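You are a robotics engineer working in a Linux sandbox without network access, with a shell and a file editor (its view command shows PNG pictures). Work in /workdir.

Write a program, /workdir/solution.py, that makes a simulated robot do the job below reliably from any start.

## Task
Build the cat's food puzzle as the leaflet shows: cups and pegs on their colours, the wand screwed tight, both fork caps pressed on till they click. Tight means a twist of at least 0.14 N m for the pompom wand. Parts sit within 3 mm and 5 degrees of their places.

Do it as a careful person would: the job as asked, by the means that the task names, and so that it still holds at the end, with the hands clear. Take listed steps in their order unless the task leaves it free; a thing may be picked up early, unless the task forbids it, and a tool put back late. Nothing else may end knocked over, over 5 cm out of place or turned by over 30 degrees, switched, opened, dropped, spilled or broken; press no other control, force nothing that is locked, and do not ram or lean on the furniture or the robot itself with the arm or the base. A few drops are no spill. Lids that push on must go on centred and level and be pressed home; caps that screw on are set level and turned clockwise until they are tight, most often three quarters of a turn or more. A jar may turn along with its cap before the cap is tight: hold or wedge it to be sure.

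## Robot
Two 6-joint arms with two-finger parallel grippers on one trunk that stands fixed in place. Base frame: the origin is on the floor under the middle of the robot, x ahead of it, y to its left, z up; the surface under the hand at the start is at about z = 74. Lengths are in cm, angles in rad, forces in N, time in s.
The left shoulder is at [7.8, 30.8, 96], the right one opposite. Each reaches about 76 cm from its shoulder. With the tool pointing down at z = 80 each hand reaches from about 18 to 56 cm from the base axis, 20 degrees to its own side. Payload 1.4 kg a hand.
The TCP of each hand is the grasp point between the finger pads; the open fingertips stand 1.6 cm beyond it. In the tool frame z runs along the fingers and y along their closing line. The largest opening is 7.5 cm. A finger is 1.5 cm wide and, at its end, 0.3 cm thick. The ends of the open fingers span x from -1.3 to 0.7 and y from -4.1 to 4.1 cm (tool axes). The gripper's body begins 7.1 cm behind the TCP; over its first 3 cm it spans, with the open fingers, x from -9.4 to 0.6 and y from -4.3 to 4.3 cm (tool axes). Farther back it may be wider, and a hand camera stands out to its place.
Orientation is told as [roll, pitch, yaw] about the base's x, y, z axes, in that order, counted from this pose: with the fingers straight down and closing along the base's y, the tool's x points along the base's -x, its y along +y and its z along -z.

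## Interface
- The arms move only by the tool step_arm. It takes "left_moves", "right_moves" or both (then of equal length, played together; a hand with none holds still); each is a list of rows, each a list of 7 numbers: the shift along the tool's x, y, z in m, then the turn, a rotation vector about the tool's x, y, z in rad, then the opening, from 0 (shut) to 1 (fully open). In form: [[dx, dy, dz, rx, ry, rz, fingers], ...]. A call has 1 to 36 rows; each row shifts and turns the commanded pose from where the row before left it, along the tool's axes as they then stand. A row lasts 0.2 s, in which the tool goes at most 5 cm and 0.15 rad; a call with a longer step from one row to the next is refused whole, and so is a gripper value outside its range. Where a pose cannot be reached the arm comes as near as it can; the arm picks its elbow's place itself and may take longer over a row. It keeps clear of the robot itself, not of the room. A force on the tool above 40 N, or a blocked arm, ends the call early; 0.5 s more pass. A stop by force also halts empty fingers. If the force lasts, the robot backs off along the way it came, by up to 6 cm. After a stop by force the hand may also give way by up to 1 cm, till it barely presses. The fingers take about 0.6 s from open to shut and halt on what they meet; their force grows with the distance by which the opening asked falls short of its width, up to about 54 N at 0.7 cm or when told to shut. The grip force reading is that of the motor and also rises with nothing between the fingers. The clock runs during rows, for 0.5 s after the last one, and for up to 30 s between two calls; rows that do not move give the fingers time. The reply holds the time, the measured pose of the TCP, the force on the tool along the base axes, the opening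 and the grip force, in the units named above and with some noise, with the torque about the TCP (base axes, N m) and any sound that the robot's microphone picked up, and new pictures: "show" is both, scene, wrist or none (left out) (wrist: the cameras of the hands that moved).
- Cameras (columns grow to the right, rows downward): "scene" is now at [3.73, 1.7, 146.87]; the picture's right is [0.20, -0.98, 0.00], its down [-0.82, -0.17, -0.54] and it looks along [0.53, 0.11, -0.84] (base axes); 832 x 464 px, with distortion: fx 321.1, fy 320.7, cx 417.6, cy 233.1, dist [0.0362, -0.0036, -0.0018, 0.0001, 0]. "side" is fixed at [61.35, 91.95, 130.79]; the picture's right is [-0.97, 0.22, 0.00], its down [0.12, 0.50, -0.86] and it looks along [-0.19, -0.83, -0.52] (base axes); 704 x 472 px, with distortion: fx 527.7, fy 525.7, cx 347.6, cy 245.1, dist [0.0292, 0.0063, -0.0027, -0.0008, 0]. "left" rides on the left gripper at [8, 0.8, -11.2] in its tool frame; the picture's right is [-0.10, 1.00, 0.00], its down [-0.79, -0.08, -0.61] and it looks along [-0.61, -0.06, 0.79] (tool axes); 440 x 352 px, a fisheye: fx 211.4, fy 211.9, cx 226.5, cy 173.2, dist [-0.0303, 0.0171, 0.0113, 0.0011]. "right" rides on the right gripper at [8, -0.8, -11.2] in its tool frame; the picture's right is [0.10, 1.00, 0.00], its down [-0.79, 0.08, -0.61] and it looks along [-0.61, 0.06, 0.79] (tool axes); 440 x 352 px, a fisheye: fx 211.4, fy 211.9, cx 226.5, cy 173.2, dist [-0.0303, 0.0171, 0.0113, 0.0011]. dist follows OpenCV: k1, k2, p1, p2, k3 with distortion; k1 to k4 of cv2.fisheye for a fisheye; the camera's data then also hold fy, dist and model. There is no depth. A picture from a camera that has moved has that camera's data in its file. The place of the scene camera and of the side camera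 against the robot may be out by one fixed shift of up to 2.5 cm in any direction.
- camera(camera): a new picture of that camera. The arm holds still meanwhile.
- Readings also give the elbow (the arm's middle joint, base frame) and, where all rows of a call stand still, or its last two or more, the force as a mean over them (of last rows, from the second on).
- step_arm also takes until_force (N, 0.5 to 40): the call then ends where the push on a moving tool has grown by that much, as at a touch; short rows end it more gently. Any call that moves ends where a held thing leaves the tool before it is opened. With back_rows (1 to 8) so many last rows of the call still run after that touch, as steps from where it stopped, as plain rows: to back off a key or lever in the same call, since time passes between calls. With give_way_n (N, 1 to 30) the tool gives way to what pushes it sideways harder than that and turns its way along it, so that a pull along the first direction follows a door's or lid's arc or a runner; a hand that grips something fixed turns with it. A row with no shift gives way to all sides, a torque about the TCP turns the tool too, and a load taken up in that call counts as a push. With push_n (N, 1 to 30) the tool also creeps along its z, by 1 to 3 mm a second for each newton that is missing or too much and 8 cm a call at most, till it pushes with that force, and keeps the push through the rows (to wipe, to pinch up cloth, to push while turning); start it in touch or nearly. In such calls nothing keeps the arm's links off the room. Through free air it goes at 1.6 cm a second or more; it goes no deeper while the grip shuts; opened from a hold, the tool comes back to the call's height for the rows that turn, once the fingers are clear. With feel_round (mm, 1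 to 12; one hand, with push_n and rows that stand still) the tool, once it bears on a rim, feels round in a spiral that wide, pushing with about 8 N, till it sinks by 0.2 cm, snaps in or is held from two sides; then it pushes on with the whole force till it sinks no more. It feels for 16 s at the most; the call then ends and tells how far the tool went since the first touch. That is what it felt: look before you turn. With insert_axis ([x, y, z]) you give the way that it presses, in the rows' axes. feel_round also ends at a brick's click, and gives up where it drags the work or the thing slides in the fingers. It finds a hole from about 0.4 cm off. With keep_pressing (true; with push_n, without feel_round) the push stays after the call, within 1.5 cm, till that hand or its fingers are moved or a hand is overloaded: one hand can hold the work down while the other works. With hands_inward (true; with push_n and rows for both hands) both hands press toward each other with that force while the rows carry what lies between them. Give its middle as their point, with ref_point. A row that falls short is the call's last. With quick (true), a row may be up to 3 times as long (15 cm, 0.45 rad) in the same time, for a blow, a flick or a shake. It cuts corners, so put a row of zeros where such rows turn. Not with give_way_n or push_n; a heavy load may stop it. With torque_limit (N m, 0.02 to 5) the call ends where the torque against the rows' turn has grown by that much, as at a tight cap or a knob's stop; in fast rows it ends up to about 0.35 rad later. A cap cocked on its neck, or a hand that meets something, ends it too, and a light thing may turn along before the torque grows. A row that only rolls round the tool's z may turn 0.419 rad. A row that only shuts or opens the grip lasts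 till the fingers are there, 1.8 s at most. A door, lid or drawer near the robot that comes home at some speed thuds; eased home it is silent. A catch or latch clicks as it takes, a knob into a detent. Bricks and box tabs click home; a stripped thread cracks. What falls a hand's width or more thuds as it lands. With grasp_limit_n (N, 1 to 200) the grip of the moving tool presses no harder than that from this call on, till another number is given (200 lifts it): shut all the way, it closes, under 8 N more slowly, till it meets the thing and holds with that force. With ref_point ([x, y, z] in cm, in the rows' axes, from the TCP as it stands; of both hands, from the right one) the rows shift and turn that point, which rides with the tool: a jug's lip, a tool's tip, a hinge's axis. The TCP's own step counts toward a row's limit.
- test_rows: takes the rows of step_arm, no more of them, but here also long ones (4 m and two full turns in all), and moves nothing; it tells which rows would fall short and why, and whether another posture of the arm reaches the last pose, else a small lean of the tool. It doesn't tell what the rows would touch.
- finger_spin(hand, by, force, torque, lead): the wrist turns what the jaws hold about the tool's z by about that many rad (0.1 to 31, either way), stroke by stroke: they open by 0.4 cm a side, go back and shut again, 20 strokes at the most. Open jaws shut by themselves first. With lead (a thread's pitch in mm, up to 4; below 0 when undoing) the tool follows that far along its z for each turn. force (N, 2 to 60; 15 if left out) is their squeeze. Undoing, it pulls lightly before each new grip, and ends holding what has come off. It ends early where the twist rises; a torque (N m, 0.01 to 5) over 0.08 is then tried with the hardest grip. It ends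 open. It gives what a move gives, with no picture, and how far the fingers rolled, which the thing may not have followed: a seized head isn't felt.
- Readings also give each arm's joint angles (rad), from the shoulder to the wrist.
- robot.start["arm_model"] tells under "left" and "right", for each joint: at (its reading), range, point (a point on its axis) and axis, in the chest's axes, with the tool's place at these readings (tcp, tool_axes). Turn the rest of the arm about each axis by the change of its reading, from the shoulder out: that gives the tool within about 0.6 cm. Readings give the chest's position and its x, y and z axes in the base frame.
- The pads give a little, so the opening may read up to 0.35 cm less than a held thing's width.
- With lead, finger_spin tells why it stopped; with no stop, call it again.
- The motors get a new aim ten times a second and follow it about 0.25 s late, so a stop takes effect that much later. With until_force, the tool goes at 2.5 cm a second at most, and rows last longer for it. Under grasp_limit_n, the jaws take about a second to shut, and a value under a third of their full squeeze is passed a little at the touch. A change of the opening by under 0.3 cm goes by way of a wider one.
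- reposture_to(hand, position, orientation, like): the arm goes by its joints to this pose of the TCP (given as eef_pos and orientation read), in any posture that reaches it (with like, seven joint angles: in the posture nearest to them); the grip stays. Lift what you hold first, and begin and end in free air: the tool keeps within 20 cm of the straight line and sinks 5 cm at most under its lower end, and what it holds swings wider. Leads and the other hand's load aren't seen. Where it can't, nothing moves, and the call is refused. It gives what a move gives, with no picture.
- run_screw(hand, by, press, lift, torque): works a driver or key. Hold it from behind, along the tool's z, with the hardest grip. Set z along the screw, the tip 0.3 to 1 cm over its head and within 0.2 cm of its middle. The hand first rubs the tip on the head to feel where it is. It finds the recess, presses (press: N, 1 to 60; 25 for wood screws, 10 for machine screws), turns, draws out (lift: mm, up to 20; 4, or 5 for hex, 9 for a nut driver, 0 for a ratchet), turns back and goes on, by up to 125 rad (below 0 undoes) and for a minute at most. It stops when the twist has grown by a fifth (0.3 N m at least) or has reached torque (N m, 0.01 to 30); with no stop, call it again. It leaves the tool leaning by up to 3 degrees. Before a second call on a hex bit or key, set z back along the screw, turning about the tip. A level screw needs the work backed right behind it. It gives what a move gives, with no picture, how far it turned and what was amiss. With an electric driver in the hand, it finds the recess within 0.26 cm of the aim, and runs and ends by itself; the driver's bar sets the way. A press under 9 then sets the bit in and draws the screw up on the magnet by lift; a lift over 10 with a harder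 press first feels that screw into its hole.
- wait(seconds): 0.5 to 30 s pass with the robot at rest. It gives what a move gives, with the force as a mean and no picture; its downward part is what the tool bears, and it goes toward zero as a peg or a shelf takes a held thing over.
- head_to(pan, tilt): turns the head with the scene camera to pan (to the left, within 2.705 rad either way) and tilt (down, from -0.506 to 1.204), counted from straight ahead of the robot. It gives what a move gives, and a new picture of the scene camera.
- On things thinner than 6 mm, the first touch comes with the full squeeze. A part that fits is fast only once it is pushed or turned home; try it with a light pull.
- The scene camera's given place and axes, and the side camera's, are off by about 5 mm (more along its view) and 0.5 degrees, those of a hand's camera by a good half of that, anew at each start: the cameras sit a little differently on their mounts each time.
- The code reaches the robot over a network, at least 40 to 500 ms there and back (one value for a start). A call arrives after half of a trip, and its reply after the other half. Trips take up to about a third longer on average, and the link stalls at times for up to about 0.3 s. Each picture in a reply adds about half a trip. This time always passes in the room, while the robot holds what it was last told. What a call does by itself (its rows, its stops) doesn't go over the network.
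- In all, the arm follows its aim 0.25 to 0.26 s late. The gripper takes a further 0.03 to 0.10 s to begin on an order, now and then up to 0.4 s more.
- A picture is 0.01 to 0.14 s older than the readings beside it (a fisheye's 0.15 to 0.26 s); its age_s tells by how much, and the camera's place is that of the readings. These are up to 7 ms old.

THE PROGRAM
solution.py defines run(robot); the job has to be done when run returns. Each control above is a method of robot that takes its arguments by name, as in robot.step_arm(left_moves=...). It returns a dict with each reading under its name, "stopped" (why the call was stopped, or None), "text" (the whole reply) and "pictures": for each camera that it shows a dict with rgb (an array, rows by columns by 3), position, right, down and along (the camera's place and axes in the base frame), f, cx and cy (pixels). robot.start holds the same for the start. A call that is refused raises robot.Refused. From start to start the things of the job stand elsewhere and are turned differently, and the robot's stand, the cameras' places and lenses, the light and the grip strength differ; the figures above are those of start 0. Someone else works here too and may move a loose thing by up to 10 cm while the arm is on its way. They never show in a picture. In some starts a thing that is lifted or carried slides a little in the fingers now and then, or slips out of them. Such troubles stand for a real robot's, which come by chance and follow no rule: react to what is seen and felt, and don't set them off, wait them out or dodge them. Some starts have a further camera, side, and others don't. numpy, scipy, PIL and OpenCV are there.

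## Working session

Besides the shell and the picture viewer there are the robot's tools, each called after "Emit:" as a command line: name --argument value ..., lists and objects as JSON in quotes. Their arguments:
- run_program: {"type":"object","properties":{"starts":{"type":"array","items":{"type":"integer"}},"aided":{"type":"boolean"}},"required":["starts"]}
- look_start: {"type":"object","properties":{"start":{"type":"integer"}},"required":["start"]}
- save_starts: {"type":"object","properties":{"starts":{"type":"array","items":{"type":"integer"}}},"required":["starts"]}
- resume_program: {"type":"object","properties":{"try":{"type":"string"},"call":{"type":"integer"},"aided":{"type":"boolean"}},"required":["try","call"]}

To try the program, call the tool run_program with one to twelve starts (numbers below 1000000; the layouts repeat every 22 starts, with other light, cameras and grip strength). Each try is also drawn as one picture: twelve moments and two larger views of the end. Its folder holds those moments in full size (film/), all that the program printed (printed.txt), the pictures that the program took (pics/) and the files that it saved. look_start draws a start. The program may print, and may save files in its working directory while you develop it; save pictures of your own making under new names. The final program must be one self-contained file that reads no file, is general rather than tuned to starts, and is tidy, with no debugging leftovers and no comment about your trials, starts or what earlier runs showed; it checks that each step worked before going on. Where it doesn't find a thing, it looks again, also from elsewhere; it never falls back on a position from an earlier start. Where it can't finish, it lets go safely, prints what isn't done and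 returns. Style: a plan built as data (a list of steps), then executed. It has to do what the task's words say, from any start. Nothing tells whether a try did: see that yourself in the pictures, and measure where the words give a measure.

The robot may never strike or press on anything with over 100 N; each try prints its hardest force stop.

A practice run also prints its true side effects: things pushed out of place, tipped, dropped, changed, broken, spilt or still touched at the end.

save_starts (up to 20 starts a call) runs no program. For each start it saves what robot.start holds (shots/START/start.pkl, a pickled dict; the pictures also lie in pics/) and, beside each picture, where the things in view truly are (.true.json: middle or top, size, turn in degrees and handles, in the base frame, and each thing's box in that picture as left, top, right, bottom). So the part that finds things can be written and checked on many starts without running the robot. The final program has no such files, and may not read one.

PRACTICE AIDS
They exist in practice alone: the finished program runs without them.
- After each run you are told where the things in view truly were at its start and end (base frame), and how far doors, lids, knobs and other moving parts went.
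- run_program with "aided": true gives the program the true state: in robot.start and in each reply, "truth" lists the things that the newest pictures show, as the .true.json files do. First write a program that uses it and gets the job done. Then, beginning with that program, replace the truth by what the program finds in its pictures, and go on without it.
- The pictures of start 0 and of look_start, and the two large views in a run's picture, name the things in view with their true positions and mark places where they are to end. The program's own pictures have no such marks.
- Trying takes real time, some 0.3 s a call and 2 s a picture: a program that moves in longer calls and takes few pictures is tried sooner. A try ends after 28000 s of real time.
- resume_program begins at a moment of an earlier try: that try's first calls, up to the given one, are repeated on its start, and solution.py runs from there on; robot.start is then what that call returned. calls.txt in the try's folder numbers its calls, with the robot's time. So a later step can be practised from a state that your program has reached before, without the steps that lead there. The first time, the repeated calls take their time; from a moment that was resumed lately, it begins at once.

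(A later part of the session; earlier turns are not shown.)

```bash
cd /workdir && cat src/f_plan.py
```

```text
# ----------------------------------------------------------------------------- grasps and routes

TIP, OPEN, LET_GO = 1.6, 7.5, 0.9
SLENDER = ("wand", "fork", "fence", "short peg", "tall peg")


@functools.cache
def hand_balls(side, width):
    """The hand as balls (x, y, z, radius) in the tool's frame."""
    balls = []
    for z in np.arange(TIP - 0.1, -5.3, -0.5):
        thick = np.interp(-z, (-1.6, 0.5, 2.5, 4.4, 5.3), (0.3, 0.6, 1.3, 2.1, 2.9))
        back = np.interp(-z, (-1.6, 0.5, 2.5, 4.4, 5.3), (-0.6, -2.2, -3.8, -6.2, -7.4))
        r = min(0.3, thick / 4)
        balls += [(x, s * (width / 2 + y), z, r) for x in np.linspace(back + r, 0.65 - r, round(1.8 - 1.3 * back))
                  for y in (r, thick - r) for s in (-1, 1)]
    for z, half in ((-5.8, max(4.3, width / 2 + 3)), (-6.7, max(4.3, width / 2 + 3)), (-7.8, 4.3), (-9.4, 4.3)):
        balls += [(x, y, z, 0.5) for x in np.linspace(-8.9, 0.15, 11) for y in np.linspace(0.5 - half, half - 0.5, 10)
                  if z > -6 or abs(y) > half - 0.6 or abs(x + 4.4) > 4.4]
    balls += [(-4.4, 0, z, 3.5) for z in (-11, -13.5, -16, -19)] + [(x, 0, -19.5, 4.0) for x in (-7.5, -10)]
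    balls += [(x, 0.1 * x * SIDE[side], -12.5, 1.1) for x in (0, 1.7, 3.4, 5.1, 6.5)]
    camera = pose(ry(-0.66), (8.8, 0.8 * SIDE[side], -12.2))
    balls += [(*apply(camera, corner), 0.75) for corner in itertools.product((-0.7, 0.7), repeat=3)]
    return np.array(balls, float)


def placed(balls, T):
    return np.c_[apply(T, balls[:, :3]), balls[:, 3]]


def arm_balls(side, T):
    _, elbow, wrist = forward(side, joints(side, T)[0])
    return np.array([(*(wrist + (elbow - wrist) * t), 4.5) for t in (0, 0.15, 0.3, 0.5)])


def clearance(balls, things, most=2.5):
    """The least gap between the balls and the things or the table."""
    gap = min(most, (balls[:, 2] - balls[:, 3]).min() - TABLE)
    low, high = (balls[:, :3] - balls[:, 3:]).min(0), (balls[:, :3] + balls[:, 3:]).max(0)
    for thing in things:
        middle, within = thing.middle, thing.shape.radius + most
        if norm(middle - np.clip(middle, low, high)) < within:
            near = balls[np.linalg.norm(balls[:, :3] - middle, axis=1) - balls[:, 3] < within]
            if len(near):
                gap = min(gap, (thing.shape.distance(apply(inv(thing.T), near[:, :3])) - near[:, 3]).min())
    return gap


@dataclass(eq=False)
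class Grasp:
    """The tool's pose in a part's frame, the width that it holds, how much wider it opens, and what speaks against it.

    across is the part's direction that the shutting fingers bring into line with theirs."""
    G: np.ndarray
    width: float
    play: float
    cost: float = 0.0
    across: np.ndarray = None


def grasps_for(kind):
    def fan(yaw, point, width, play, cost=0.0, tilts=(-30, -15, 0, 10, 20, 30, 37, 44, 50, 55, 60), back=0.5, spin=0, skew=0):
        """Grasps round one closing line. The point lies between the pads, by back nearer to their ends than the TCP."""
        across = rx(np.clip(spin, -30, 30) * DEG) @ tool_axes(yaw * DEG)[:, 1]
        return [Grasp(pose(rx(spin * DEG) @ tool_axes((yaw + skew) * DEG, t * DEG), point) @ at(0, 0, -back), width, play, cost, across)
                for t in tilts]

    def at_tips(point, width, play, tilts=(44, 50, 54, 57, 60, 63)):
        return fan(0, point, width, play, 1.2, tilts, 1.1)

    def when_lying(z, width, tilts=(45, 52, 60, 70, 80, 90, 105, 120)):
        """The fingertips end just short of the table."""
        outs = [(s * t, s * (TIP * math.sin(t * DEG) + 0.6 * abs(math.cos(t * DEG)) - 0.6)) for t in tilts for s in (-1, 1)]
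        return [g for t, out in outs for g in fan(0, (-out, 0, z), width, 1.2, 0.5, (t,), 0)]

    if kind == "wand":
        return fan(0, (0, 0, 11.5), 2.7, 1.8, tilts=(0, 10, 20, 30, 37, 44, 50, 55, 60), back=0.1)
    if kind == "fork":
        return fan(90, (0, 0, 4.7), 1.0, 1.6, 0.2) + fan(0, (0, 0, 5.4), 3.6, 1.4) + fan(0, (0, 0, 6.6), 3.6, 1.2, 0.6)
    if kind == "fence":
        return [g for y in (0, -2.2, 2.2) for g in fan(90, (0, y, 2.9), 0.6, 1.4, 0.3 * abs(y))]
    if kind == "cup":
        return fan(0, (0, 0, 2.7), 4.1, 1.2)
    if kind == "lid":
        return fan(0, (0, 0, 2.5), 1.45, 1.6) + at_tips((0, 0, 2.7), 1.45, 1.6)
    if kind == "cap":
        askew = [g for skew in (-25, 0, 25) for g in fan(90, (0, -1.1, 1.1), 1.6, 2.4, 2.0, (44, 50, 54), 1.0, skew=skew)]
        return fan(0, (0, 0, 1.7), 4.2, 1.2) + fan(90, (0, 0, 1.4), 1.6, 1.4, 0.3) + askew
    if kind == "drum":
        tilts = (-15, 0, 15, 30, 40, 48, 55)
        level = [g for x in (0, -2.6) for g in fan(0, (x, 0, 0), 4.9, 1.6, 0.3 * abs(x), tilts)]
        return level + [g for x in (0, -2.6) for spin in (-37, -30, 30, 37)
                        for g in fan(0, (x, 0, 0), 4.5, 1.2, 0.3 * abs(x) + 0.1 * abs(spin) - 2.5, tilts, 1.3, spin)]
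    z = 3.3 if kind == "short peg" else 5.2
    return fan(0, (0, 0, z), 1.6, 1.4, back=0.2) + at_tips((0, 0, z + 0.5), 1.6, 1.6) + when_lying(z, 1.6)


GRASPS = {kind: grasps_for(kind) for kind in RESTS}


@dataclass(eq=False)
class Seat:
    """A place for a part: its pose on the carrier (none: in the room) and how far it sinks on its way in.

    via holds the shifts and turns, in the seat's own frame, that the part goes through besides; it comes in at the first."""
    local: np.ndarray
    carrier: Thing = None
    depth: float = 0.0
    cost: float = 0.0
    via: tuple = ()

    @property
    def T(self):
        return self.local if self.carrier is None else self.carrier.T @ self.local

    def entry(self, turn):
        return self.T @ self.via[0] @ turn if self.via else raised(self.T @ turn, self.depth + 0.35)


FEET = {"fork": (0.5, 1.8), "fence": (0.3, 4.2), "cap": (0.56, 1.87), "cup": 2.05, "lid": 1.75, "short peg": 0.46, "tall peg": 0.46}


@dataclass
class Hook:
    """A way into a seat with one corner of the part's foot ahead, in the seat's frame.

    The part is tilted for that corner to be lowest, lands short of the seat's wall and is drawn along pull."""
    corner: np.ndarray
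    tilt: np.ndarray
    pull: np.ndarray
    short: np.ndarray

    @staticmethod
    def of(kind, direction, lean=1.0):
        half, d = np.r_[np.broadcast_to(FEET[kind], 2), 1], np.r_[direction, 0.0]
        pull = -d if kind == "cap" else d
        return Hook(half * d, np.cross(UP, lean * np.minimum(0.22 / half, 11 * DEG) * d), pull, np.minimum(0.7 * half, 0.4) * pull)

    def at(self, corner, lean=1.0):
        """The part's pose with its corner at a point."""
        return shifted(turned(np.eye(4), lean * self.tilt, self.corner), corner - self.corner)

    def poses(self, depth):
        """The poses before it lands and after it has been drawn."""
        return self.at(self.corner - self.short + (depth + 0.3) * UP), self.at(self.corner + 0.1 * self.pull + (depth - 0.25) * UP)


def symmetries(kind, T):
    """The turns that leave a part at this pose as good as it is."""
    if kind in ROUND:
        return np.array([at(0, 0, 0, k * 10 * DEG) for k in range(36)])
    spins = range(-70, 71, 7) if kind == "drum" and T[2, 3] > TABLE + 6 else (0,)
    return np.array([pose(rz(yaw) @ rx(spin * DEG)) for yaw in (0, math.pi) for spin in spins])


class Choice:
    """The ways in which one hand can hold a part at one seat with given grasps. Obstacles are looked at only on demand."""

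    def __init__(self, world, side, kind, seat, grasps, things):
        self.side, self.kind, self.grasps, self.things = side, kind, grasps, things
        self.offsets, self.play = world.errors(side)[:6], LET_GO if seat.depth else OPEN
        self.variants = seat.T @ symmetries(kind, seat.T)
        self.tools = self.variants[None] @ np.array([g.G for g in grasps])[:, None]
        self.via = [seat.T @ M @ inv(seat.T) for M in seat.via]
        self.strain = self.strains(np.eye(4))
        self.hindrance = np.full(self.strain.shape, np.nan)

    def strains(self, move):
        """How awkward each way is for the arm if the seat is first moved like this."""
        tools = move @ self.tools
        spare = np.min([room(self.side, move @ M @ self.tools, self.offsets) for M in [np.eye(4), at(0, 0, 4.5)] + self.via], 0)
        lean, slant = np.arccos(np.clip(-tools[..., 2, 2], -1, 1)), abs(tools[..., 2, 1])
        askew = joints(self.side, tools)[0][..., 4:] - (math.pi / 2, 0)
        strain = 4 * np.exp(-np.maximum(spare, 0) / 1.2) + 0.6 * lean**2 + 0.1 * np.sum(askew**2, -1) + slant
        return np.where((spare > 0.2) & (slant < (0.9 if self.kind == "drum" else 0.2)), strain, np.inf)

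    def bounds(self):
        return (self.strain + np.nan_to_num(self.hindrance, posinf=np.inf)).min(1)

    def best(self, extra=0.0, strain=None):
        """The least cost, given an extra cost for each grasp, with the indices of its grasp and its variant."""
        strain = (self.strain if strain is None else strain) + np.reshape(extra, (-1, 1))
        while True:
            costs = strain + np.nan_to_num(self.hindrance, posinf=np.inf)
            g, s = np.unravel_index(costs.argmin(), costs.shape)
            if np.isinf(costs[g, s]) or not np.isnan(self.hindrance[g, s]):
                return costs[g, s], g, s
            grasp, tool = self.grasps[g], self.tools[g, s]
            hand = placed(hand_balls(self.side, round(grasp.width + min(grasp.play, self.play), 1)), tool)
            shut = placed(hand_balls(self.side, round(grasp.width, 1)), tool)
            if np.isfinite(self.strain[g, s]):
                hand = np.vstack([hand, arm_balls(self.side, tool)])
            swept = [hand + (0, 0, h, 0) for h in (0, 1.5, 3.5, 6)] + [placed(shut, M) for M in self.via]
            gap = clearance(np.vstack(swept), self.things, 1.2)
            self.hindrance[g, s] = 3 * math.exp(-gap / 0.3) if gap > 0.08 else np.inf

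    def variant(self, g):
        return self.variants[self.best(np.where(np.arange(len(self.grasps)) == g, 0, np.inf))[2]]


def is_free(world, seat):
    return all(norm((part.T - seat.T)[:3, 3]) > 1.0 for part in world.parts if part.T is not None)


def resting_places(world, part):
    """Where a part can be put down on its way: free holes and slots, and free parts of the table."""
    others = world.things(without=[part])
    seats = [Seat(T, world.holder, HOLDER_TOP - T[2, 3], 1.0) for T in HOLDER_PLACES.get(part.kind.replace("short", "tall"), ())]
    if "peg" in part.kind:
        seats += [Seat(at(*p, SUNK), world.board, 1.2, 1.0) for holes in PEG_HOLES.values() for p in holes]
    if part.kind in ("fork", "fence"):
        seats += [Seat(at(*p, SUNK), world.board, 1.2, 1.0) for p in (FORK_SLOTS if part.kind == "fork" else FENCE_SLOTS)]
    seats = [seat for seat in seats if is_free(world, seat)]
    spots = np.array([(x, y, TABLE + 1) for x in range(27, 62, 3) for y in range(-42, 52, 3)], float)
    gaps = np.min([t.shape.distance(apply(inv(t.T), spots)) for t in others], 0) - min(part.shape.radius, 5.5)
    rests = RESTS[part.kind] if "peg" in part.kind and not upright(part.T) else RESTS[part.kind][:1]
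    taken = []
    for i in np.argsort(abs(spots[:, 1]) - 5 * np.minimum(gaps, 4)):
        if gaps[i] > 1.5 and all(norm(spots[i] - p) > 8 for p in taken) and len(taken) < 16:
            taken.append(spots[i])
            for rest in rests:
                topples = upright(rest) and part.kind in SLENDER
                yaws = (0,) if part.kind in ROUND and upright(rest) else range(0, 180 if upright(rest) else 360, 30)
                seats += [Seat(at(*spots[i, :2], 0, yaw * DEG) @ rest, cost=1.0 + 3 * topples + 3 / gaps[i]) for yaw in yaws]
    return seats


@dataclass
class Leg:
    """One carry: the hand, its grasp, the turn of the part's frame that the grasp refers to, and where the part goes."""
    side: str
    grasp: Grasp
    turn: np.ndarray
    seat: Seat


def route(world, part, goal, shunned=(), carries=(1, 2, 3)):
    """The cheapest way to bring a part to its seat in so many carries: its cost and its legs."""
    grasps, things = GRASPS[part.kind], world.obstacles(without=[part])
    seats, choices = [Seat(part.T), goal], []
    penalty = np.array([[g.cost + 2 * shunned.count((side, g)) for g in grasps] for side in SIDE]).ravel()
    best = (np.inf, [])
    for count in carries:
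        if best[0] < 3.0 * count - 1:
            break
        if count > 1 and len(seats) == 2:
            seats += resting_places(world, part)
        choices += [[Choice(world, side, part.kind, seat, grasps, things) for side in SIDE] for seat in seats[len(choices):]]
        table = np.array([np.concatenate([c.bounds() for c in pair]) for pair in choices])
        stay = np.array([np.inf, np.inf] + [seat.cost for seat in seats[2:]])
        while True:
            first, last = (table + table[0] + penalty).min(1) + stay, (table + table[1] + penalty).min(1) + stay
            if count == 1:
                stops = []
            elif count == 2:
                stops = [np.argmin(first + last - np.where(np.isinf(stay), 0, stay))]
            else:
                a, b = np.argsort(first)[:30], np.argsort(last)[:30]
                middle = (table[a, None] + table[b] + penalty).min(2)
                i, j = np.unravel_index((first[a, None] + last[b] + middle).argmin(), middle.shape)
                stops = [a[i], b[j]]
            path, total, legs, before = [0, *stops, 1], stay[stops].sum(), [], table.copy()
            for start, end in zip(path, path[1:]):
                costs = before[start] + before[end] + penalty
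                total += costs.min()
                hand, g = divmod(costs.argmin(), len(grasps))
                for node in (end, start):
                    variant = choices[node][hand].variant(g)
                    table[node, costs.argmin()] = choices[node][hand].bounds()[g]
                legs.append(Leg(list(SIDE)[hand], grasps[g], inv(seats[start].T) @ variant, seats[end]))
            if total >= best[0]:
                break
            if np.array_equal(table, before):
                best = (total, legs)
                break
    return best


# ----------------------------------------------------------------------------- where the board should lie

BOARD_GYRATION = 10.5
PINCHES = [Seat(at(u, -9.6, BOARD_TOP + 0.15, math.pi)) for u, _ in CUP_WELLS.values()]
PINCH_GRASPS = [Grasp(pose(tool_axes(0, t * DEG)) @ at(0, 0, -0.5), 1.8, 1.8) for t in (0, 10, 20, 30)]


def dragged(T, point, shift, steps=8):
    """The poses that a sliding board goes through when one of its points is pulled straight by shift."""
    way = [T]
    for _ in range(steps):
        lever, d = way[-1][:3, :3] @ point * (1, 1, 0), np.r_[shift / steps, 0]
        turn = np.cross(lever, d) / (BOARD_GYRATION**2 + lever @ lever)
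        way.append(shifted(turned(way[-1], turn, apply(way[-1], point)), d))
    return way


def sweeps_clear(world, way):
    """Whether the board can slide through these poses without meeting anything."""
    board = world.board
    others = [t for t in world.obstacles(without=[board]) if t.carrier is not board]
    corners = np.concatenate([apply(t.T, s.points[::3]) for t in others for s in t.shape.solids])
    corners = corners[corners[:, 2] < TABLE + BOARD_TOP] * (1, 1, 0) + (0, 0, TABLE - 1)
    gaps = [np.max(abs(apply(inv(T), corners)[:, :2]) - (16, 10.5), 1) for T in way]
    edges = np.concatenate([apply(T, board.shape.corners) for T in way])
    return edges[:, 0].min() > 20 and np.all(np.array(gaps) > np.minimum(gaps[0] - 0.15, np.linspace(0.8, 1.8, len(way))[:, None]))


def best_drag(world, jobs):
    """How to drag the board so that the jobs, each a part's kind with its alternative seats, get easier.

    Returns the hand, the tool's pose in the board's frame and the board's way, or nothing if it had best stay."""
    board, things, rows = world.board, [world.board, TRUNK], []
    for kind, seats in jobs:
        grasps = GRASPS[kind]
        fetch = np.min([[Choice(world, side, kind, Seat(p.T), grasps, [TRUNK]).bounds() for side in SIDE] for p in world.parts if p.kind == kind], 0)
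        extra = np.minimum(fetch - fetch.min(), 4.0 if kind in ("fence", "wand") else 1.0) if np.isfinite(fetch.min()) else np.zeros(fetch.shape)
        rows.append([(Choice(world, side, kind, seat, grasps, things), e + [g.cost for g in grasps]) for side, e in zip(SIDE, extra) for seat in seats])
        things = things + [Thing(kind, SHAPES[kind], "wood", seats[0].T)]

    def burden(T):
        move = T @ inv(board.T)
        return sum(min(15, *(choice.best(extra, choice.strains(move))[0] for choice, extra in row)) ** 1.3 for row in rows)

    options = [(burden(board.T) - 2.5, None)]
    for pinch in PINCHES:
        for length, direction in itertools.product((3, 5, 7.5, 10, 13), circle(1, 12)):
            way = dragged(board.T, pinch.local[:3, 3], length * direction)
            if sweeps_clear(world, way):
                moved = between(board.T, way[-1])
                options.append((burden(way[-1]) + 0.3 * norm(moved[3:]) + 0.05 * abs(moved[2]) / DEG, (pinch, way)))
    for _, drag in sorted(options, key=lambda entry: entry[0]):
        if drag is None:
            break
        pinch, way = drag
        via = [inv(board.T @ pinch.local) @ T @ pinch.local for T in way[2::2]]
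        seat, near = Seat(pinch.local, board, via=via), world.obstacles(without=[board])
        choices = [Choice(world, side, "board", seat, PINCH_GRASPS, near) for side in SIDE]
        (cost, g, s), choice = min(((c.best(), c) for c in choices), key=lambda entry: entry[0][0])
        if cost < 3.5:
            return choice.side, inv(board.T) @ choice.tools[g, s], way
```

```bash
cd /workdir && cat src/g_arm.py src/h_cell.py
```

```text
# ----------------------------------------------------------------------------- arms

JOINT_PLAY = np.array([0.12, 0.05, 0.05, 0.06, 0.08, 0.08]) * DEG
STIFFNESS = np.array([200, 300, 200, 20, 15, 15]) * 100.0
SQUEEZE = {"cup": 28, "lid": 30, "drum": 35, "wand": 42}
FULL_SQUEEZE = 200


class Trouble(Exception):
    """A move did not go as it should."""


class Changed(Trouble):
    """Things are not as they were when the move was planned, but it is known how they are."""


def line_of(A, B, shift, turn):
    """Poses from A, which is left out, to B, in steps no longer than these."""
    twist = between(A, B)
    n = max(1, math.ceil(norm(twist[3:]) / shift), math.ceil(norm(twist[:3]) / turn))
    return [nudged(A, twist * (i + 1) / n) for i in range(n)]


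class Arm:
    """One arm with its gripper and camera. Its methods take and give true poses; aim and told are in the robot's own terms.

    held is the part in the fingers, grip its pose in the tool's frame, and taken that pose as it was after the last slide.
    The arm is adrift while its aim is known only roughly."""

    def __init__(self, robot, world, side):
        self.robot, self.world, self.side = robot, world, side
        self.heard, self.bias, self.trail, self.adrift, self.partner = "", np.zeros(6), np.zeros(6), False, None
        self.note(robot.start)
        self.aim, self.opening = self.told, self.width
        self.held, self.grip, self.taken = None, None, None
        self.camera = pose(rot(rotvec((inv(self.told) @ View(robot.start["pictures"][side]).given)[:3, :3])), (8, 0.8 * SIDE[side], -11.1))
        self.parking = pose(tool_axes(45 * DEG * SIDE[side]), (22, 50 * SIDE[side], 99))

    def note(self, reply):
        self.reply = reply
        self.told = pose(Rotation.from_euler("xyz", reply[self.side + "_orientation"]).as_matrix() @ DOWN, reply[self.side + "_eef_pos"])
        self.q = np.delete(reply[self.side + "_joint angles"], 2)
        self.width = reply[self.side + "_grip_width"]
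        self.force = np.array(reply.get(self.side + "_mean force", reply[self.side + "_force"]))
        self.torque = np.array(reply[self.side + "_wrist_torque"])
        self.heard += str(reply.get("heard") or "")

    def mount(self, x=None):
        return nudged(self.camera, self.world.errors(self.side, x)[10:])

    def tool(self, x=None):
        """Where the tool is, by the readings."""
        return forward(self.side, sagged(self.q, self.world.errors(self.side, x)))[0] @ inv(forward(self.side, self.q)[0]) @ self.told

    def where(self):
        """Where the tool is, by the readings and the last picture."""
        return nudged(self.tool(), self.bias)

    def load(self):
        return self.where() @ self.grip

    def target(self):
        """Where the tool is told to be."""
        return forward(self.side, sagged(joints(self.side, self.aim)[0], self.world.errors(self.side)))[0]

    def lag(self):
        return (self.target() - self.tool())[:3, 3]

    def order(self, T):
        q = true = joints(self.side, T)[0]
        for _ in range(3):
            q = q + true - sagged(q, self.world.errors(self.side))
        return forward(self.side, np.clip(q, JOINT_RANGE[:, 0] + (0, 0, FOREARM_BEND, 0, 0, 0), JOINT_RANGE[:, 1]))[0]

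    def room(self, T):
        return room(self.side, T, self.world.errors(self.side)[:6])

    def move(self, *poses, opening=None, still=0, pace=3.5, look=False, **options):
        """Goes through the poses in straight lines, pace cm a row, then stands still. Returns whether it was stopped."""
        self.opening = self.opening if opening is None else opening
        fingers, start, aims = float(np.clip(self.opening / OPEN, 0, 1)), self.target(), [self.aim]
        for end in poses:
            for T in line_of(start, end, pace, pace / 30):
                aims += line_of(aims[-1], self.order(T), 4.8, 0.14)
            start = end
        aims += [aims[-1]] * (still + 2 * look)
        steps = [inv(a) @ b for a, b in zip(aims, aims[1:])]
        rows = [[*(step[:3, 3] / 100).tolist(), *rotvec(step[:3, :3]).tolist(), fingers] for step in steps]
        stopped = False
        for i in range(0, len(rows), 36):
            last = i + 36 >= len(rows)
            self.note(self.robot.step_arm(**{self.side + "_moves": rows[i:i + 36]}, show="wrist" if look and last else "none", **options))
            self.aim = aims[-1] if last else aims[i + 36]
            stopped = bool(self.reply["stopped"]) or "out of reach" in self.reply["text"]
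            if stopped:
                self.aim, self.adrift = self.told, True
                break
        if self.held is not None and self.opening == 0 and self.width < 0.25:
            part, self.held = self.held, None
            self.world.lose(part, self.tool() @ self.grip)
            raise Trouble(f"the {part.kind} slipped out of the fingers")
        return stopped

    def settle(self, T, within=0.07):
        """Brings the tool, or the part that it holds, to a pose by the readings: soft joints stop a little short of their aim.

        Returns how far off it ends."""
        frame = np.eye(4) if self.held is None else self.grip
        for _ in range(5):
            miss = between(self.where() @ frame, T)
            if norm(miss[3:5]) < within and abs(miss[5]) < 0.15 and norm(miss[:3]) < 1.0 * DEG:
                break
            aim = nudged(self.target() @ frame, miss * (1.0 if norm(miss[3:]) > 0.5 else 0.85))
            if norm((aim - T)[:3, 3]) > 1.2 + self.adrift or self.move(aim @ inv(frame), pace=0.8):
                break
        self.trail = between(self.where(), self.target())
        return norm((self.where() @ frame - T)[:3, 3])

    def aim_to_push(self, T, force, point):
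        """The aim that makes the tool push with a force at a point while it is held at the pose T: the joints give like springs."""
        J = slopes(lambda q: forward(self.side, q)[0], joints(self.side, T)[0])
        give = J @ (J.T @ np.r_[np.cross(point - T[:3, 3], force), force] / STIFFNESS)
        return nudged(T, give + self.trail)

    def bear(self, *stages, **options):
        """Leads the held part through stages, each a pose of it, the force that it is to push with there and the point that pushes."""
        aims = [self.aim_to_push(T @ inv(self.grip), force, point) for T, force, point in stages]
        if self.move(*aims, **{"pace": 0.45, **options}):
            raise Trouble(f"the hand with the {self.held.kind} was stopped")

    def ease(self):
        """Takes the strain off the arm, without moving the tool."""
        self.move(nudged(self.tool(), 0.15 * between(self.tool(), self.target())), pace=1.0)

    def resync(self):
        """In free air, sets the robot's aim anew."""
        self.aim = self.told
        if clearance(self.balls(self.target()), self.obstacles()) < 0.7:
            return
        try:
            self.note(self.robot.reposture_to(hand=self.side, position=self.aim[:3, 3].tolist(), like=list(self.reply[self.side + "_joint angles"]),
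                                              orientation=Rotation.from_matrix(self.aim[:3, :3] @ DOWN).as_euler("xyz").tolist()))
            self.adrift = False
        except self.robot.Refused:
            pass

    def surroundings(self, tool):
        """What the hand's camera may see, the hand and its load included."""
        if self.held is not None:
            self.held.put(tool @ self.grip)
        return self.world.things() + gripper(tool, self.width)

    def look(self, base=None, search=False):
        """The hand camera's picture at this place, with its pose fitted to the board and the holder, and the tool's pose by it.

        A base that is named must show where it is thought to be, or near by."""
        if self.side not in (self.reply.get("pictures") or {}):
            self.move(look=True)
        world, view = self.world, View(self.reply["pictures"][self.side])
        J = slopes(lambda q: forward(self.side, q)[0] @ self.camera, self.q) * JOINT_PLAY
        bent = 1 + max(0.0, norm(self.force) - 3)
        wobble = J @ J.T + np.diag([5e-4 * bent] * 3 + [0.03 * bent] * 3) ** 2
        ahead = apply(self.tool(), (-3, 0, 4))
        anchors = sorted(world.bases, key=lambda t: (t is not base, t.shape.distance(apply(inv(t.T), ahead))))
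        things, findings = self.surroundings(self.tool()), []
        for play, slack in ((1, 0.02), (6, 0.15), (6, 0.8), (6, 2.5))[:1 if base is None else 4]:
            findings.append(world.weigh(view, lambda x: self.tool(x) @ self.mount(x), wobble * play**2, anchors, things, search or play > 1, slack))
            if findings[-1].share > 0.6 or findings[0].shown < 25:
                break
        best = max(enumerate(findings), key=lambda entry: entry[1].share - 0.06 * entry[0])[1]
        if not world.adopt(view, best) and base is not None and best.shown >= 25:
            raise Trouble(f"the {base.kind} is not where it was")
        view.good = best.good
        view.tool = view.T @ inv(self.mount())
        view.things = self.surroundings(view.tool)
        self.bias = between(self.tool(), view.tool)
        return view

    def look_at_fingers(self):
        """Learns from the open fingers how the camera sits on the hand."""
        view, tool = View(self.reply["pictures"][self.side]), self.tool()
        hand = gripper(tool, self.width, vague=False)
        world, wobble = self.world, np.diag([2e-4] * 3 + [0.01] * 3) ** 2
        world.adopt(view, world.weigh(view, lambda x: tool @ self.mount(x), wobble, hand[:2], world.things() + hand, True))

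    def look_at_load(self, view):
        """Measures how the held part sits in the fingers; returns whether it has slid between the pads."""
        part, R, tcp, found = self.held, view.tool[:3, :3], view.tool[:3, 3], []
        for slid, shift, turn in ((False, 0.09, 0.03), (True, 0.5, 0.2)):
            part.T = view.tool @ self.taken
            spread = block_diag(R * (0.008, turn, 0.008), R * (shift, 0.04, shift))
            if slid:
                twist = spread @ seek(view, outline(view, part, view.things), tcp, spread)[0]
                part.T = shifted(turned(part.T, twist[:3], tcp), twist[3:])
            spread[3:] += np.cross(spread[:3].T, part.T[:3, 3] - tcp).T
            if part.kind == "drum":
                spread = np.c_[spread, np.r_[0.1 * part.T[:3, 0], 0, 0, 0]]
            fit([view], part, view.things, spread, (4, 2.5, 2))
            good, shown = support(view, part, view.things)
            found.append((good - 0.3 * shown - slid * (4 + 0.12 * shown), slid, part.T))
        _, slid, part.T = max(found, key=lambda entry: entry[0])
        self.grip = inv(view.tool) @ part.T
        return slid

    def balls(self, T, loaded=True, spread=0.0):
        balls = [placed(hand_balls(self.side, round(max(self.opening, self.width + spread), 1)), T), arm_balls(self.side, T)]
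        if loaded and self.held is not None:
            corners = self.held.shape.corners[::1 + len(self.held.shape.corners) // 50]
            balls.append(np.c_[apply(T @ self.grip, corners), np.full(len(corners), 0.3)])
        return np.vstack(balls)

    def obstacles(self):
        return self.world.obstacles(without=[self.held])

    def way_up(self, T, level):
        """Poses from T up to a level: straight up while the arm can, then from the shoulder."""
        way = [T]
        while T[2, 3] < level - 0.1 and len(way) < 30:
            above = raised(T, min(2.0, level - T[2, 3]))
            T = above if self.room(above) > min(0.2, self.room(T)) else forward(self.side, joints(self.side, T)[0] - (0, 0.035, 0, 0, 0, 0))[0]
            way.append(T)
        return way

    def rise(self, h, **options):
        return self.move(*self.way_up(self.target(), self.target()[2, 3] + h)[1:], **{"pace": 1.0, **options})

    def travel(self, T, **options):
        """Goes to a pose by a way that is clear of all things, once the other arm has made room."""
        if T is not self.parking:
            self.partner.park()
        things, ways = self.obstacles(), []
        if self.adrift or norm(self.lag()) > 1.2:
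            self.resync()
        start, self.bias = self.target(), np.zeros(6)
        for level in min(start[2, 3], T[2, 3]) + np.arange(0, 31, 3):
            up, down = self.way_up(start, level), self.way_up(T, level)
            a, b = joints(self.side, up[-1])[0], joints(self.side, down[-1])[0]
            across = [forward(self.side, q)[0] for q in np.linspace(a, b, 2 + int(abs(b - a).max() / 0.035))]
            gap = min(clearance(self.balls(P), things) for P in across)
            ways.append((gap, up[1:] + across[1::2][:-1] + down[::-1]))
            if gap > 2.2:
                break
        gap, way = max(ways, key=lambda entry: entry[0])
        if gap < 0.5:
            raise Trouble("there is no clear way for the arm")
        if self.move(*way, **options):
            raise Trouble("the arm was stopped on its way")

    def park(self):
        if norm((self.tool() - self.parking)[:3, 3]) > 6:
            self.travel(self.parking)
            self.surroundings(self.tool())

    def viewpoint(self, point, unlike=None):
        """A pose from which the camera sees a point well, if need be from another side than an earlier picture did, and its cost."""
        ahead, things, options = math.atan2(*(point - arm_base(self.side))[1::-1]), self.obstacles(), []
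        for high, back, tilt, aside in itertools.product((11, 15, 19, 22), (9, 13, 18), (0, 15, 30), (0, -0.5, 0.5, -0.9, 0.9)):
            yaw = ahead + aside
            T = pose(tool_axes(yaw, tilt * DEG), (point[0] - back * math.cos(yaw), point[1] - back * math.sin(yaw), TABLE + high))
            eye = T @ self.camera
            sight = point - eye[:3, 3]
            same = 0 if unlike is None else max(0, 0.8 - angle(sight[:2], (point - unlike.eye)[:2]))
            options.append((norm(sight) + 25 * abs(angle(sight, eye[:3, 2]) - 0.3) + 4 * abs(aside) + 40 * same, T))
        for cost, T in sorted(options, key=lambda entry: entry[0]):
            eye = (T @ self.camera)[:3, 3]
            if self.room(T) > 1.5 and clearance(self.balls(T), things) > 2.2:
                if cast(eye, unit(point - eye)[None], things + gripper(T, self.width), 0.8)[0][0] > norm(point - eye) - 3:
                    return cost, T
        return np.inf, None


# ----------------------------------------------------------------------------- looking round

KIT = ([("wand", "fork")] + [("fork", "fork")] * 2 + [("fence", "teal")] * 3 + [("tall peg", "orange")] * 3 + [("drum", "purple")]
       + [("cup", colour) for colour in CUP_WELLS] + [("lid", "white")] * 3 + [("cap", "black")] * 2 + [("short peg", "green")] * 2)
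HEAD_POSES = [(0.15, 0.95), (0.5, 0.85), (-0.25, 0.85)]
SURE = 0.5


class Cell:
    """The robot with its two arms and what it knows of the table."""

    def __init__(self, robot):
        self.robot, self.world = robot, World()
        self.arms = {side: Arm(robot, self.world, side) for side in SIDE}
        self.arms["left"].partner, self.arms["right"].partner = self.arms["right"], self.arms["left"]
        self.shunned = []
        for kind, colour in KIT:
            part = Thing(kind, SHAPES[kind], colour)
            if kind in HOLDER_PLACES:
                part.carrier, part.local = self.world.holder, HOLDER_PLACES[kind][sum(p.kind == kind for p in self.world.parts)]
            self.world.parts.append(part)

    def loaded_arm(self):
        return next((arm for arm in self.arms.values() if arm.held is not None), None)

    def park(self):
        for arm in sorted(self.arms.values(), key=lambda arm: abs(arm.tool()[1, 3])):
            arm.park()

    def anchor(self, view, base):
        """Fits a head picture's pose to the board and the holder. Returns whether this one shows where it is thought to be."""
        world, wobble = self.world, np.diag([1e-3] * 3 + [0.05] * 3) ** 2
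        return world.adopt(view, world.weigh(view, lambda x: nudged(view.given, world.errors("head", x)), wobble,
                                             sorted(world.bases, key=lambda t: t is not base), world.things(), True))

    def head_view(self, pan, tilt):
        """A head picture with its pose. A base that doesn't show in its place is looked for anew."""
        world, view = self.world, View(self.robot.head_to(pan=pan, tilt=tilt)["pictures"]["scene"])
        for base in (world.board, world.holder):
            if base.T is None or not self.anchor(view, base):
                score, T = find_base(view, base, world.parts)
                if score > 0.3:
                    world.loosen(base, 1.5, 0.05, T)
                    self.anchor(view, base)
        return view

    def survey(self):
        """Finds everything on the table, and learns the errors of arms and cameras."""
        world = self.world
        for arm in self.arms.values():
            arm.move(*arm.way_up(arm.target(), 98)[1:], opening=OPEN, still=1)
        self.park()
        for pan, tilt in HEAD_POSES:
            view = self.head_view(pan, tilt)
            if len(world.bases) == 2:
                break
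        else:
            raise Trouble("the board or the holder is not to be seen")
        world.leaflet.T = find_leaflet(view, world.leaflet, world.things())[1]
        for arm in self.arms.values():
            self.calibrate(arm)
        view = self.head_view(*HEAD_POSES[0])
        world.leaflet.T = find_leaflet(view, world.leaflet, world.things())[1]
        self.find_missing(view, RESTS)

    def calibrate(self, arm):
        """Looks at the board from several postures, high above everything."""
        s, base, middle = SIDE[arm.side], arm_base(arm.side), self.world.board.middle
        ahead = math.atan2(*(middle - base)[1::-1])
        own = np.array([36, 38 * s, 0])
        for tilt, yaw, back in ((20, ahead - 0.7 * s, 14), (0, ahead, 14), (40, ahead, 9), (20, ahead + 0.7 * s, 14),
                                (15, math.atan2(*(middle - own)[1::-1]), norm((middle - own)[:2]))):
            T = pose(tool_axes(yaw, tilt * DEG), (middle[0] - back * math.cos(yaw), middle[1] - back * math.sin(yaw), 94))
            for _ in range(30):
                if arm.room(T) < 2:
                    T = shifted(T, unit(((30, 30 * s, 0) - T[:3, 3]) * (1, 1, 0)))
            arm.travel(T, look=True)
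            arm.look_at_fingers()
            arm.look(self.world.board, search=True)
        arm.park()

    def close_view(self, point, base=None, unlike=None):
        """A picture of a place from near by, taken by a free hand; nothing if none can see it."""
        options = [(*arm.viewpoint(np.asarray(point, float), unlike), arm) for arm in self.arms.values() if arm.held is None]
        cost, T, arm = min(options, key=lambda entry: entry[0])
        if cost < 70:
            arm.travel(T, opening=OPEN, look=True)
            return arm.look(base, search=True)

    def find_missing(self, view, wanted):
        """Looks for the parts whose place isn't known: in a head picture, then from near by, and for the wanted kinds all over the table."""
        world, scores = self.world, {}
        for part in [p for p in world.parts if p.T is None]:
            near = world.last_seen[part].middle if part in world.last_seen else None
            score, T = find_on_table(view, part, world.things(), near is not None, near)
            if score < SURE and near is not None:
                score, T = max((score, T), find_on_table(view, part, world.things(), True), key=lambda entry: entry[0])
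            part.put(T if score > 0.2 else None)
            scores[part] = score
        for part, score in scores.items():
            if score < SURE or part in world.last_seen or "peg" in part.kind:
                if not self.search(part, score < SURE and part.kind in wanted) and score < SURE:
                    part.put(None)

    def search(self, part, everywhere):
        world = self.world
        leads = ([] if part.T is None else [part.middle]) + ([world.last_seen[part].middle] if part in world.last_seen else [])
        spots = [np.array([x, y]) for x in (32, 50, 66) for y in (-42, -18, 6, 30, 54) if everywhere]
        spots.sort(key=lambda p: norm(p - (leads[-1][:2] if leads else (50, -30 if "peg" in part.kind else 50))))
        for point in leads + spots:
            view = self.close_view((*point[:2], TABLE + 1))
            if view is not None:
                score, T = find_on_table(view, part, view.things, True, point, 18)
                if score > 0.45:
                    part.put(T)
                    if "peg" in part.kind:
                        self.look_from_aside(part, view)
                    return True
        return False

    def look_from_aside(self, peg, first):
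        """A peg that stands looks like one that lies pointing away: a second picture tells them apart."""
        if angle((peg.T[:3, 2] * (1, 1, 0)), (peg.middle - first.eye) * (1, 1, 0)) < 0.6 or upright(peg.T):
            second = self.close_view(peg.middle, unlike=first)
            if second is not None:
                found = [peg.T, find_on_table(second, peg, second.things, True, peg.middle, 6)[1]]
                spread = level_freedom(0.5, 0.05)
                peg.put(max((T for T in found if T is not None),
                            key=lambda T: sum(best_pose(view, peg, view.things, [T], spread, 300)[0] for view in (first, second))))

    def review(self, wanted=()):
        """Parks the arms and looks whether the loose parts are still in their places."""
        world = self.world
        self.park()
        view = self.head_view(*HEAD_POSES[0])
        for part in world.parts:
            if part.T is not None and part.carrier is None and all(part is not arm.held for arm in self.arms.values()):
                if len(outline(view, part, world.things()).points) > 12:
                    if best_pose(view, part, world.things(), [part.T], level_freedom(0.5, 0.03), 200)[0] < 0.25:
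                        world.lose(part, part.T)
        self.find_missing(view, wanted)
```

```bash
cd /workdir && cat src/i_skills.py
```

```text
# ----------------------------------------------------------------------------- taking and putting


def headroom(part, tool):
    """How far the hand must rise from a grasp for the fingertips to be well above the part."""
    return max(2.0, apply(part.T, part.shape.corners)[:, 2].max() - tool[2, 3] + 1.7) + 1.0


def spot(world, view, part):
    """Finds a part anew in a picture from just above it."""
    was = part.T
    if part.carrier is not None:
        spread = level_freedom(0.05, 0.001 if part.kind in ROUND else 0.005)
    else:
        spread = level_freedom(0.7, 0.001 if part.kind in ROUND and upright(was) else 0.12)
    score, T = best_pose(view, part, view.things, [was], spread, 300)
    if score < (0.35 if part.carrier is None else 0.15):
        score, T = find_on_table(view, part, view.things, True, was[:3, 3], 13)
        if score < SURE:
            world.lose(part, was)
            raise Trouble(f"the {part.kind} is not where it was")
        part.put(T)
        raise Changed(f"the {part.kind} lies elsewhere")
    part.put(T, part.carrier)
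    moved = between(was, T)
    if norm(moved[3:]) > 1.0 or norm(moved[:3]) > 12 * DEG:
        raise Changed(f"the {part.kind} lies a little otherwise")


def gripped(tool, T, across):
    """The pose that a part takes as the fingers shut on it: its direction across comes into their line, its middle between them."""
    tcp, closing, d = tool[:3, 3], tool[:3, 1], T[:3, :3] @ across
    pivot = tcp - d * ((tcp - T[:3, 3]) @ d)
    return shifted(turned(T, aligning(d, closing), pivot), closing * ((tcp - pivot) @ closing))


def reach_down(arm, T):
    """Lowers the open fingers round something."""
    arm.settle(raised(T, arm.where()[2, 3] - T[2, 3]), 0.15)
    if arm.move(nudged(arm.target(), between(arm.where(), T)), pace=0.6, until_force=11):
        arm.rise(3)
        raise Trouble("the fingers met something on their way down")
    arm.settle(T, 0.12)


def pick(cell, part, leg):
    arm, grasp = cell.arms[leg.side], leg.grasp
    G = leg.turn @ grasp.G
    arm.travel(raised(part.T @ G, headroom(part, part.T @ G)), opening=grasp.width + grasp.play, look=True)
    views = [arm.look(part.carrier, search=True)]
    spot(cell.world, views[0], part)
    cell.shunned.append((arm.side, grasp))
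    reach_down(arm, part.T @ G)
    views.append(arm.look())
    loose = 1.0 if part.carrier is None else 0.25
    fit(views, part, views[1].things, np.diag([0, 0, 0.002 if part.kind in ROUND and upright(part.T) else 0.03, 0.25, 0.25, 0.12])[:, 2:] * loose)
    part.put(part.T, part.carrier)
    arm.settle(part.T @ G, 0.2)
    tool = arm.where()
    arm.move(opening=0, still=1, grasp_limit_n=SQUEEZE.get(part.kind, FULL_SQUEEZE))
    if not max(0.3, grasp.width - 0.85) < arm.width < grasp.width + 0.5:
        arm.move(opening=grasp.width + grasp.play, still=2)
        arm.rise(headroom(part, tool))
        cell.world.lose(part, part.T)
        raise Trouble(f"the fingers did not shut on the {part.kind}")
    tool = arm.where()
    arm.held = part
    arm.grip = arm.taken = inv(tool) @ gripped(tool, part.T @ leg.turn, grasp.across) @ inv(leg.turn)
    part.put(arm.load())
    if arm.rise(3.2, pace=0.7):
        raise Trouble(f"the {part.kind} did not come free")
    cell.shunned.pop()


def hover(arm, seat, entry):
    """Brings the held part to where it enters its seat, by sight. The grip is measured higher up, clear of the seat's edges."""
    planned = arm.grip
    arm.travel(raised(entry(), 3.0) @ inv(planned), look=True)
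    if arm.look_at_load(arm.look(seat.carrier, search=True)):
        arm.taken = arm.grip
    slide = between(planned, arm.grip)
    if norm(slide[3:]) > 0.6 or norm(slide[:3]) > 5 * DEG:
        raise Changed(f"the {arm.held.kind} slid in the fingers")
    miss = arm.settle(entry(), 0.15)
    if seat.carrier is not None and miss < 0.6:
        arm.look(seat.carrier)
        miss = arm.settle(entry(), 0.06)
    if miss > 0.5:
        raise Trouble(f"the {arm.held.kind} can't be brought over its place")


def off_seat(arm, seat, turn):
    """By a new picture: how high over its seat the held part is, how far aside, and by what angle it leans."""
    arm.look_at_load(arm.look(seat.carrier))
    miss = between(seat.T @ turn, arm.load())
    return miss[5], norm(miss[3:5]), norm(miss[:2])


def let_go(world, arm, seat, turn):
    """Opens the fingers, withdraws them and looks whether the part has stayed."""
    part = arm.held
    arm.ease()
    arm.move(opening=arm.width + LET_GO + 0.1, still=2)
    T = seat.T @ turn
    if seat.carrier is None:
        T = shifted(T, (arm.load() - T)[:3, 3] * (1, 1, 0))
    arm.held = None
    part.put(T, seat.carrier)
    arm.rise(headroom(part, arm.where()), look=True)
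    view = arm.look(seat.carrier)
    if not still_there(view, part):
        world.lose(part, T)
        raise Trouble(f"the {part.kind} did not stay in its place")


def still_there(view, part):
    """Whether a picture shows a part in its place. One of wood hardly shows against the board."""
    if len(outline(view, part, view.things).points) < 15:
        return True
    spread = np.diag([0.02, 0.02, 0.02, 0.1, 0.1, 0.1])
    return best_pose(view, part, view.things, [part.T], spread, 200)[0] > (0.08 if part.colour == "fork" else 0.2)


def press_home(arm, home, force):
    """Presses the held part straight down, wherever it stands and turned like home, until it sinks no more."""
    for _ in range(5):
        was = arm.load()
        T = pose(home[:3, :3], was[:3, 3] - 0.3 * UP)
        arm.bear((T, -force * UP, T[:3, 3]))
        if (was - arm.load())[2, 3] < 0.15 and arm.force[2] > 0.5 * force:
            break


def set_down(arm, seat, turn):
    """Puts the held part on the table."""
    hover(arm, seat, lambda: seat.entry(turn))
    press_home(arm, seat.T @ turn, 2.0)


def sink_straight(arm, seat, turn):
    """Lowers the held part straight into its seat; returns whether it seems to have gone in."""
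    hover(arm, seat, lambda: seat.entry(turn))
    T = raised(seat.T @ turn, max(seat.depth - 0.75, 0.1))
    arm.bear((T, np.zeros(3), T[:3, 3]))
    return (arm.load() - T)[2, 3] < 0.35


def hook_in(arm, seat, turn, hook):
    """Dips a corner of the held part into its seat, draws it snug against the wall there and levels the part."""
    def stage(M, draw, down):
        return seat.T @ M @ turn, seat.T[:3, :3] @ (draw * hook.pull - down * UP), apply(seat.T @ M, hook.corner)

    def at_corner(lean, deeper):
        return hook.at(apply(inv(seat.T) @ arm.load() @ inv(turn), hook.corner) + deeper * (hook.pull - UP), lean)

    hover(arm, seat, lambda: seat.T @ hook.poses(seat.depth)[0] @ turn)
    landed = hook.at(hook.corner - hook.short + (seat.depth - 0.05) * UP)
    arm.bear(stage(landed, 0, 0), stage(raised(landed, -0.1), 0, 2.5))
    arm.bear(stage(hook.poses(seat.depth)[1], 1.8, 2.5))
    for _ in range(3):
        was = arm.load()
        arm.bear(stage(at_corner(1, 0.1), 2.0, 2.5))
        if norm((was - arm.load())[:3, 3]) < 0.12:
            break
    arm.bear(stage(at_corner(0, 0.1), 1.5, 3.0))


def fit_hooks(arm, seat, turn, hooks):
    """Those of the hooks that arm and hand have room for, the roomiest first."""
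    things, options = arm.obstacles(), []
    for hook in hooks:
        tools = [seat.T @ M @ turn @ inv(arm.grip) for M in hook.poses(seat.depth)]
        spare = min(arm.room(T) for T in tools + [raised(tools[0], 3)])
        gap = clearance(np.vstack([arm.balls(T, loaded=False) for T in tools]), things, 1.0)
        if spare > 0.1 and gap > 0.05:
            options.append((min(spare, 2) / 2 + gap, hook))
    return [hook for _, hook in sorted(options, key=lambda entry: -entry[0])]


def hooks_for(arm, seat, turn):
    """The hooks for the held part. A round one is drawn along the camera's view, in which its place is least sure."""
    kind, ahead = arm.held.kind, unit((turn @ inv(arm.grip) @ arm.camera)[:2, 2])
    if kind not in FEET:
        return []
    directions = [ahead, -ahead] if kind in ROUND else list(itertools.product((1, -1), repeat=2))
    for lean in (1.0, 0.5, 0.0):
        hooks = fit_hooks(arm, seat, turn, [Hook.of(kind, direction, lean) for direction in directions])
        if hooks:
            return hooks
    return []


def press_in(arm, seat, turn, proud=0.0):
    """Puts the held part into its seat and presses it home, or to proud above that. If it won't go straight, it is hooked in."""
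    kind = arm.held.kind
    for attempt in range(5):
        hooks = hooks_for(arm, seat, turn) if attempt else []
        if hooks:
            hook_in(arm, seat, turn, hooks[(attempt - 1) % len(hooks)])
        if hooks or sink_straight(arm, seat, turn):
            press_home(arm, seat.T @ turn, 6.0 if kind in FEET else 2.5)
            high, aside, lean = off_seat(arm, seat, turn)
            if -0.5 < high - proud < 0.25 and aside < 0.6 and lean < 7 * DEG:
                return
        arm.ease()
        arm.rise(seat.depth + 1.5, pace=0.6)
    raise Trouble(f"the {kind} does not go into its place")


# ----------------------------------------------------------------------------- the wand

TIGHT = 0.2
POMPOM = 11.5
NUT_RESTS = 0.3
WAND_WAY = (at(0, 0, 1.1), at(0, 0, 0, -25 * DEG), at(0, 0, 0, 25 * DEG))


def strokes(arm, foot, tools):
    """The longest clockwise swing round the wand that the arm has room for, given poses of the tool on the pompom."""
    things = [t for t in arm.obstacles() if t.kind != "wand"]
    swings = []
    for tool in tools:
        ends = []
        for sense in (1, -1):
            way = [turned(tool, sense * a * DEG * UP, foot) for a in range(0, 71, 5)]
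            ends.append(list(itertools.takewhile(lambda T: arm.room(T) > 0.7 and clearance(arm.balls(T, False, 1.7), things) > 0.7, way)))
        swings.append(ends[0][:0:-1] + [tool] + ends[1][1:] if ends[0] or len(tools) == 1 else [])
    return max(swings, key=len)


def screw_on(arm, seat, turn):
    """Sets the wand's nut on the stud and turns it stroke by stroke until the twist is high enough."""
    press_in(arm, seat, turn, NUT_RESTS)
    wand, foot, tool = arm.held, seat.T[:3, 3], arm.where()
    arm.ease()
    tool = shifted(tool, (foot - apply(arm.load(), (0, 0, POMPOM))) * (1, 1, 0))
    stroke = strokes(arm, foot, [tool])
    stroke = stroke[next(i for i, T in enumerate(stroke) if T is tool):]
    yaw = math.atan2(*(foot - arm_base(arm.side))[1::-1])
    full = strokes(arm, foot, [pose(tool_axes(yaw, t * DEG), foot + (POMPOM + 0.25) * UP) for t in (20, 30, 10, 38, 45, 52)])
    if len(full) < 5:
        full = strokes(arm, foot, [tool])
    idle = []
    for _ in range(60):
        stopped = arm.move(*stroke, still=2, torque_limit=TIGHT)
        twist = arm.torque[2] - (np.median(idle) if idle else 0.0)
        if not stopped and twist < 0.1:
            idle.append(arm.torque[2])
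        elif tighten(arm, foot, arm.torque[2] - twist):
            arm.grip = arm.taken = inv(arm.where()) @ seat.T @ turn
            return
        arm.ease()
        arm.move(opening=4.4, still=1)
        arm.held = None
        wand.put(seat.T @ turn, seat.carrier)
        nearest = min(range(len(full)), key=lambda i: norm(between(arm.target(), full[i])[:3]))
        stroke = full
        if arm.move(*full[nearest::-1]):
            raise Trouble("the hand was stopped at the wand")
        arm.settle(full[0], 0.15)
        arm.move(opening=0, still=1, grasp_limit_n=SQUEEZE["wand"])
        if arm.width < 2.0:
            arm.move(opening=4.4, still=1)
            arm.rise(4)
            arm.world.lose(wand, wand.T)
            raise Trouble("the wand did not stay on its stud")
        arm.held = wand
        arm.grip = arm.taken = inv(arm.where()) @ wand.T
    raise Trouble("the wand does not get tight")


def tighten(arm, foot, idle):
    """Turns on by small steps, at last with the hardest grip. Returns whether the twist stayed high."""
    twists = []
    for k in range(16):
        arm.move(turned(arm.target(), -2 * DEG * UP, foot), still=3, grasp_limit_n=SQUEEZE["wand"] if k < 8 else FULL_SQUEEZE)
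        twists.append(arm.torque[2] - idle)
        if k >= 1 and (min(twists[-2:]) > TIGHT or twists[-1] > 1.5 * TIGHT):
            return True
        if k >= 5 and max(twists[-3:]) < 0.07:
            break
    return False


# ----------------------------------------------------------------------------- the caps

CAP_SINKS = 0.8


def cap_hooks(outward):
    """A cap dips on the side away from the drum."""
    return [Hook.of("cap", (outward, end)) for end in (-1, 1)]


def clip_on(arm, seat, turn):
    """Hooks the cap over the fork, brings both upright and presses until it clicks."""
    for attempt in range(4):
        hooks = fit_hooks(arm, seat, turn, cap_hooks(np.sign(seat.via[0][0, 3])))
        if not hooks:
            break
        arm.heard = ""
        hook_in(arm, seat, turn, hooks[attempt % len(hooks)])
        amends = np.zeros(6)
        for force in (4, 8, 12, 14, 15, 15, 17, 19):
            home = seat.T @ turn
            T = nudged(raised(home, (arm.load() - home)[2, 3] - 0.1), amends)
            arm.bear((T, -force * UP, T[:3, 3]), pace=0.7, look=force > 12)
            if force > 12:
                arm.look(seat.carrier)
            if "snap" in arm.heard or "click" in arm.heard:
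                return
            miss = between(arm.load(), home)
            if force > 12 and miss[5] < -0.45:
                break
            amends += 0.7 * np.clip(miss, -np.repeat((4 * DEG, 0.5), 3), np.repeat((4 * DEG, 0.5), 3)) * (1, 1, 1, 1, 1, 0)
        arm.ease()
        arm.rise(2.5, pace=0.6)
    raise Trouble("the cap does not click on")


# ----------------------------------------------------------------------------- the board


def drag_board(cell, side, pinch, way):
    """Pinches the board's wall at a cup well and draws the board along a way."""
    world, arm = cell.world, cell.arms[side]
    arm.travel(raised(world.board.T @ pinch, 3.5), opening=3.6, look=True)
    arm.look(world.board, search=True)
    reach_down(arm, world.board.T @ pinch)
    arm.move(opening=0, still=1, grasp_limit_n=FULL_SQUEEZE)
    tools, done, pull = [T @ pinch for T in way], 0, 7.0
    for _ in range(24):
        here = arm.where()[:3, 3]
        done = min(range(len(tools)), key=lambda i: norm(tools[i][:3, 3] - here))
        left = (tools[-1][:3, 3] - here) * (1, 1, 0)
        if norm(left) < 0.5 or pull > 22 or not 1.3 < arm.width < 2.4:
            break
        step = left * min(1.0, 1.5 / norm(left))
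        T = pose(tools[min(done + 1, len(tools) - 1)][:3, :3], np.r_[(here + step)[:2], tools[0][2, 3]])
        if arm.move(arm.aim_to_push(T, pull * unit(left) + 1.5 * UP, T[:3, 3]), pace=0.7):
            break
        pull += 2.0 * np.clip(0.8 - (arm.where()[:3, 3] - here) @ step / (step @ step), -0.5, 1)
    arm.ease()
    arm.move(opening=3.6, still=2)
    world.loosen(world.board, 0.7, 0.08, shifted(way[done], (arm.where() - tools[done])[:3, 3] * (1, 1, 0)))
    arm.rise(5)
    cell.close_view(world.board.middle, world.board)
```

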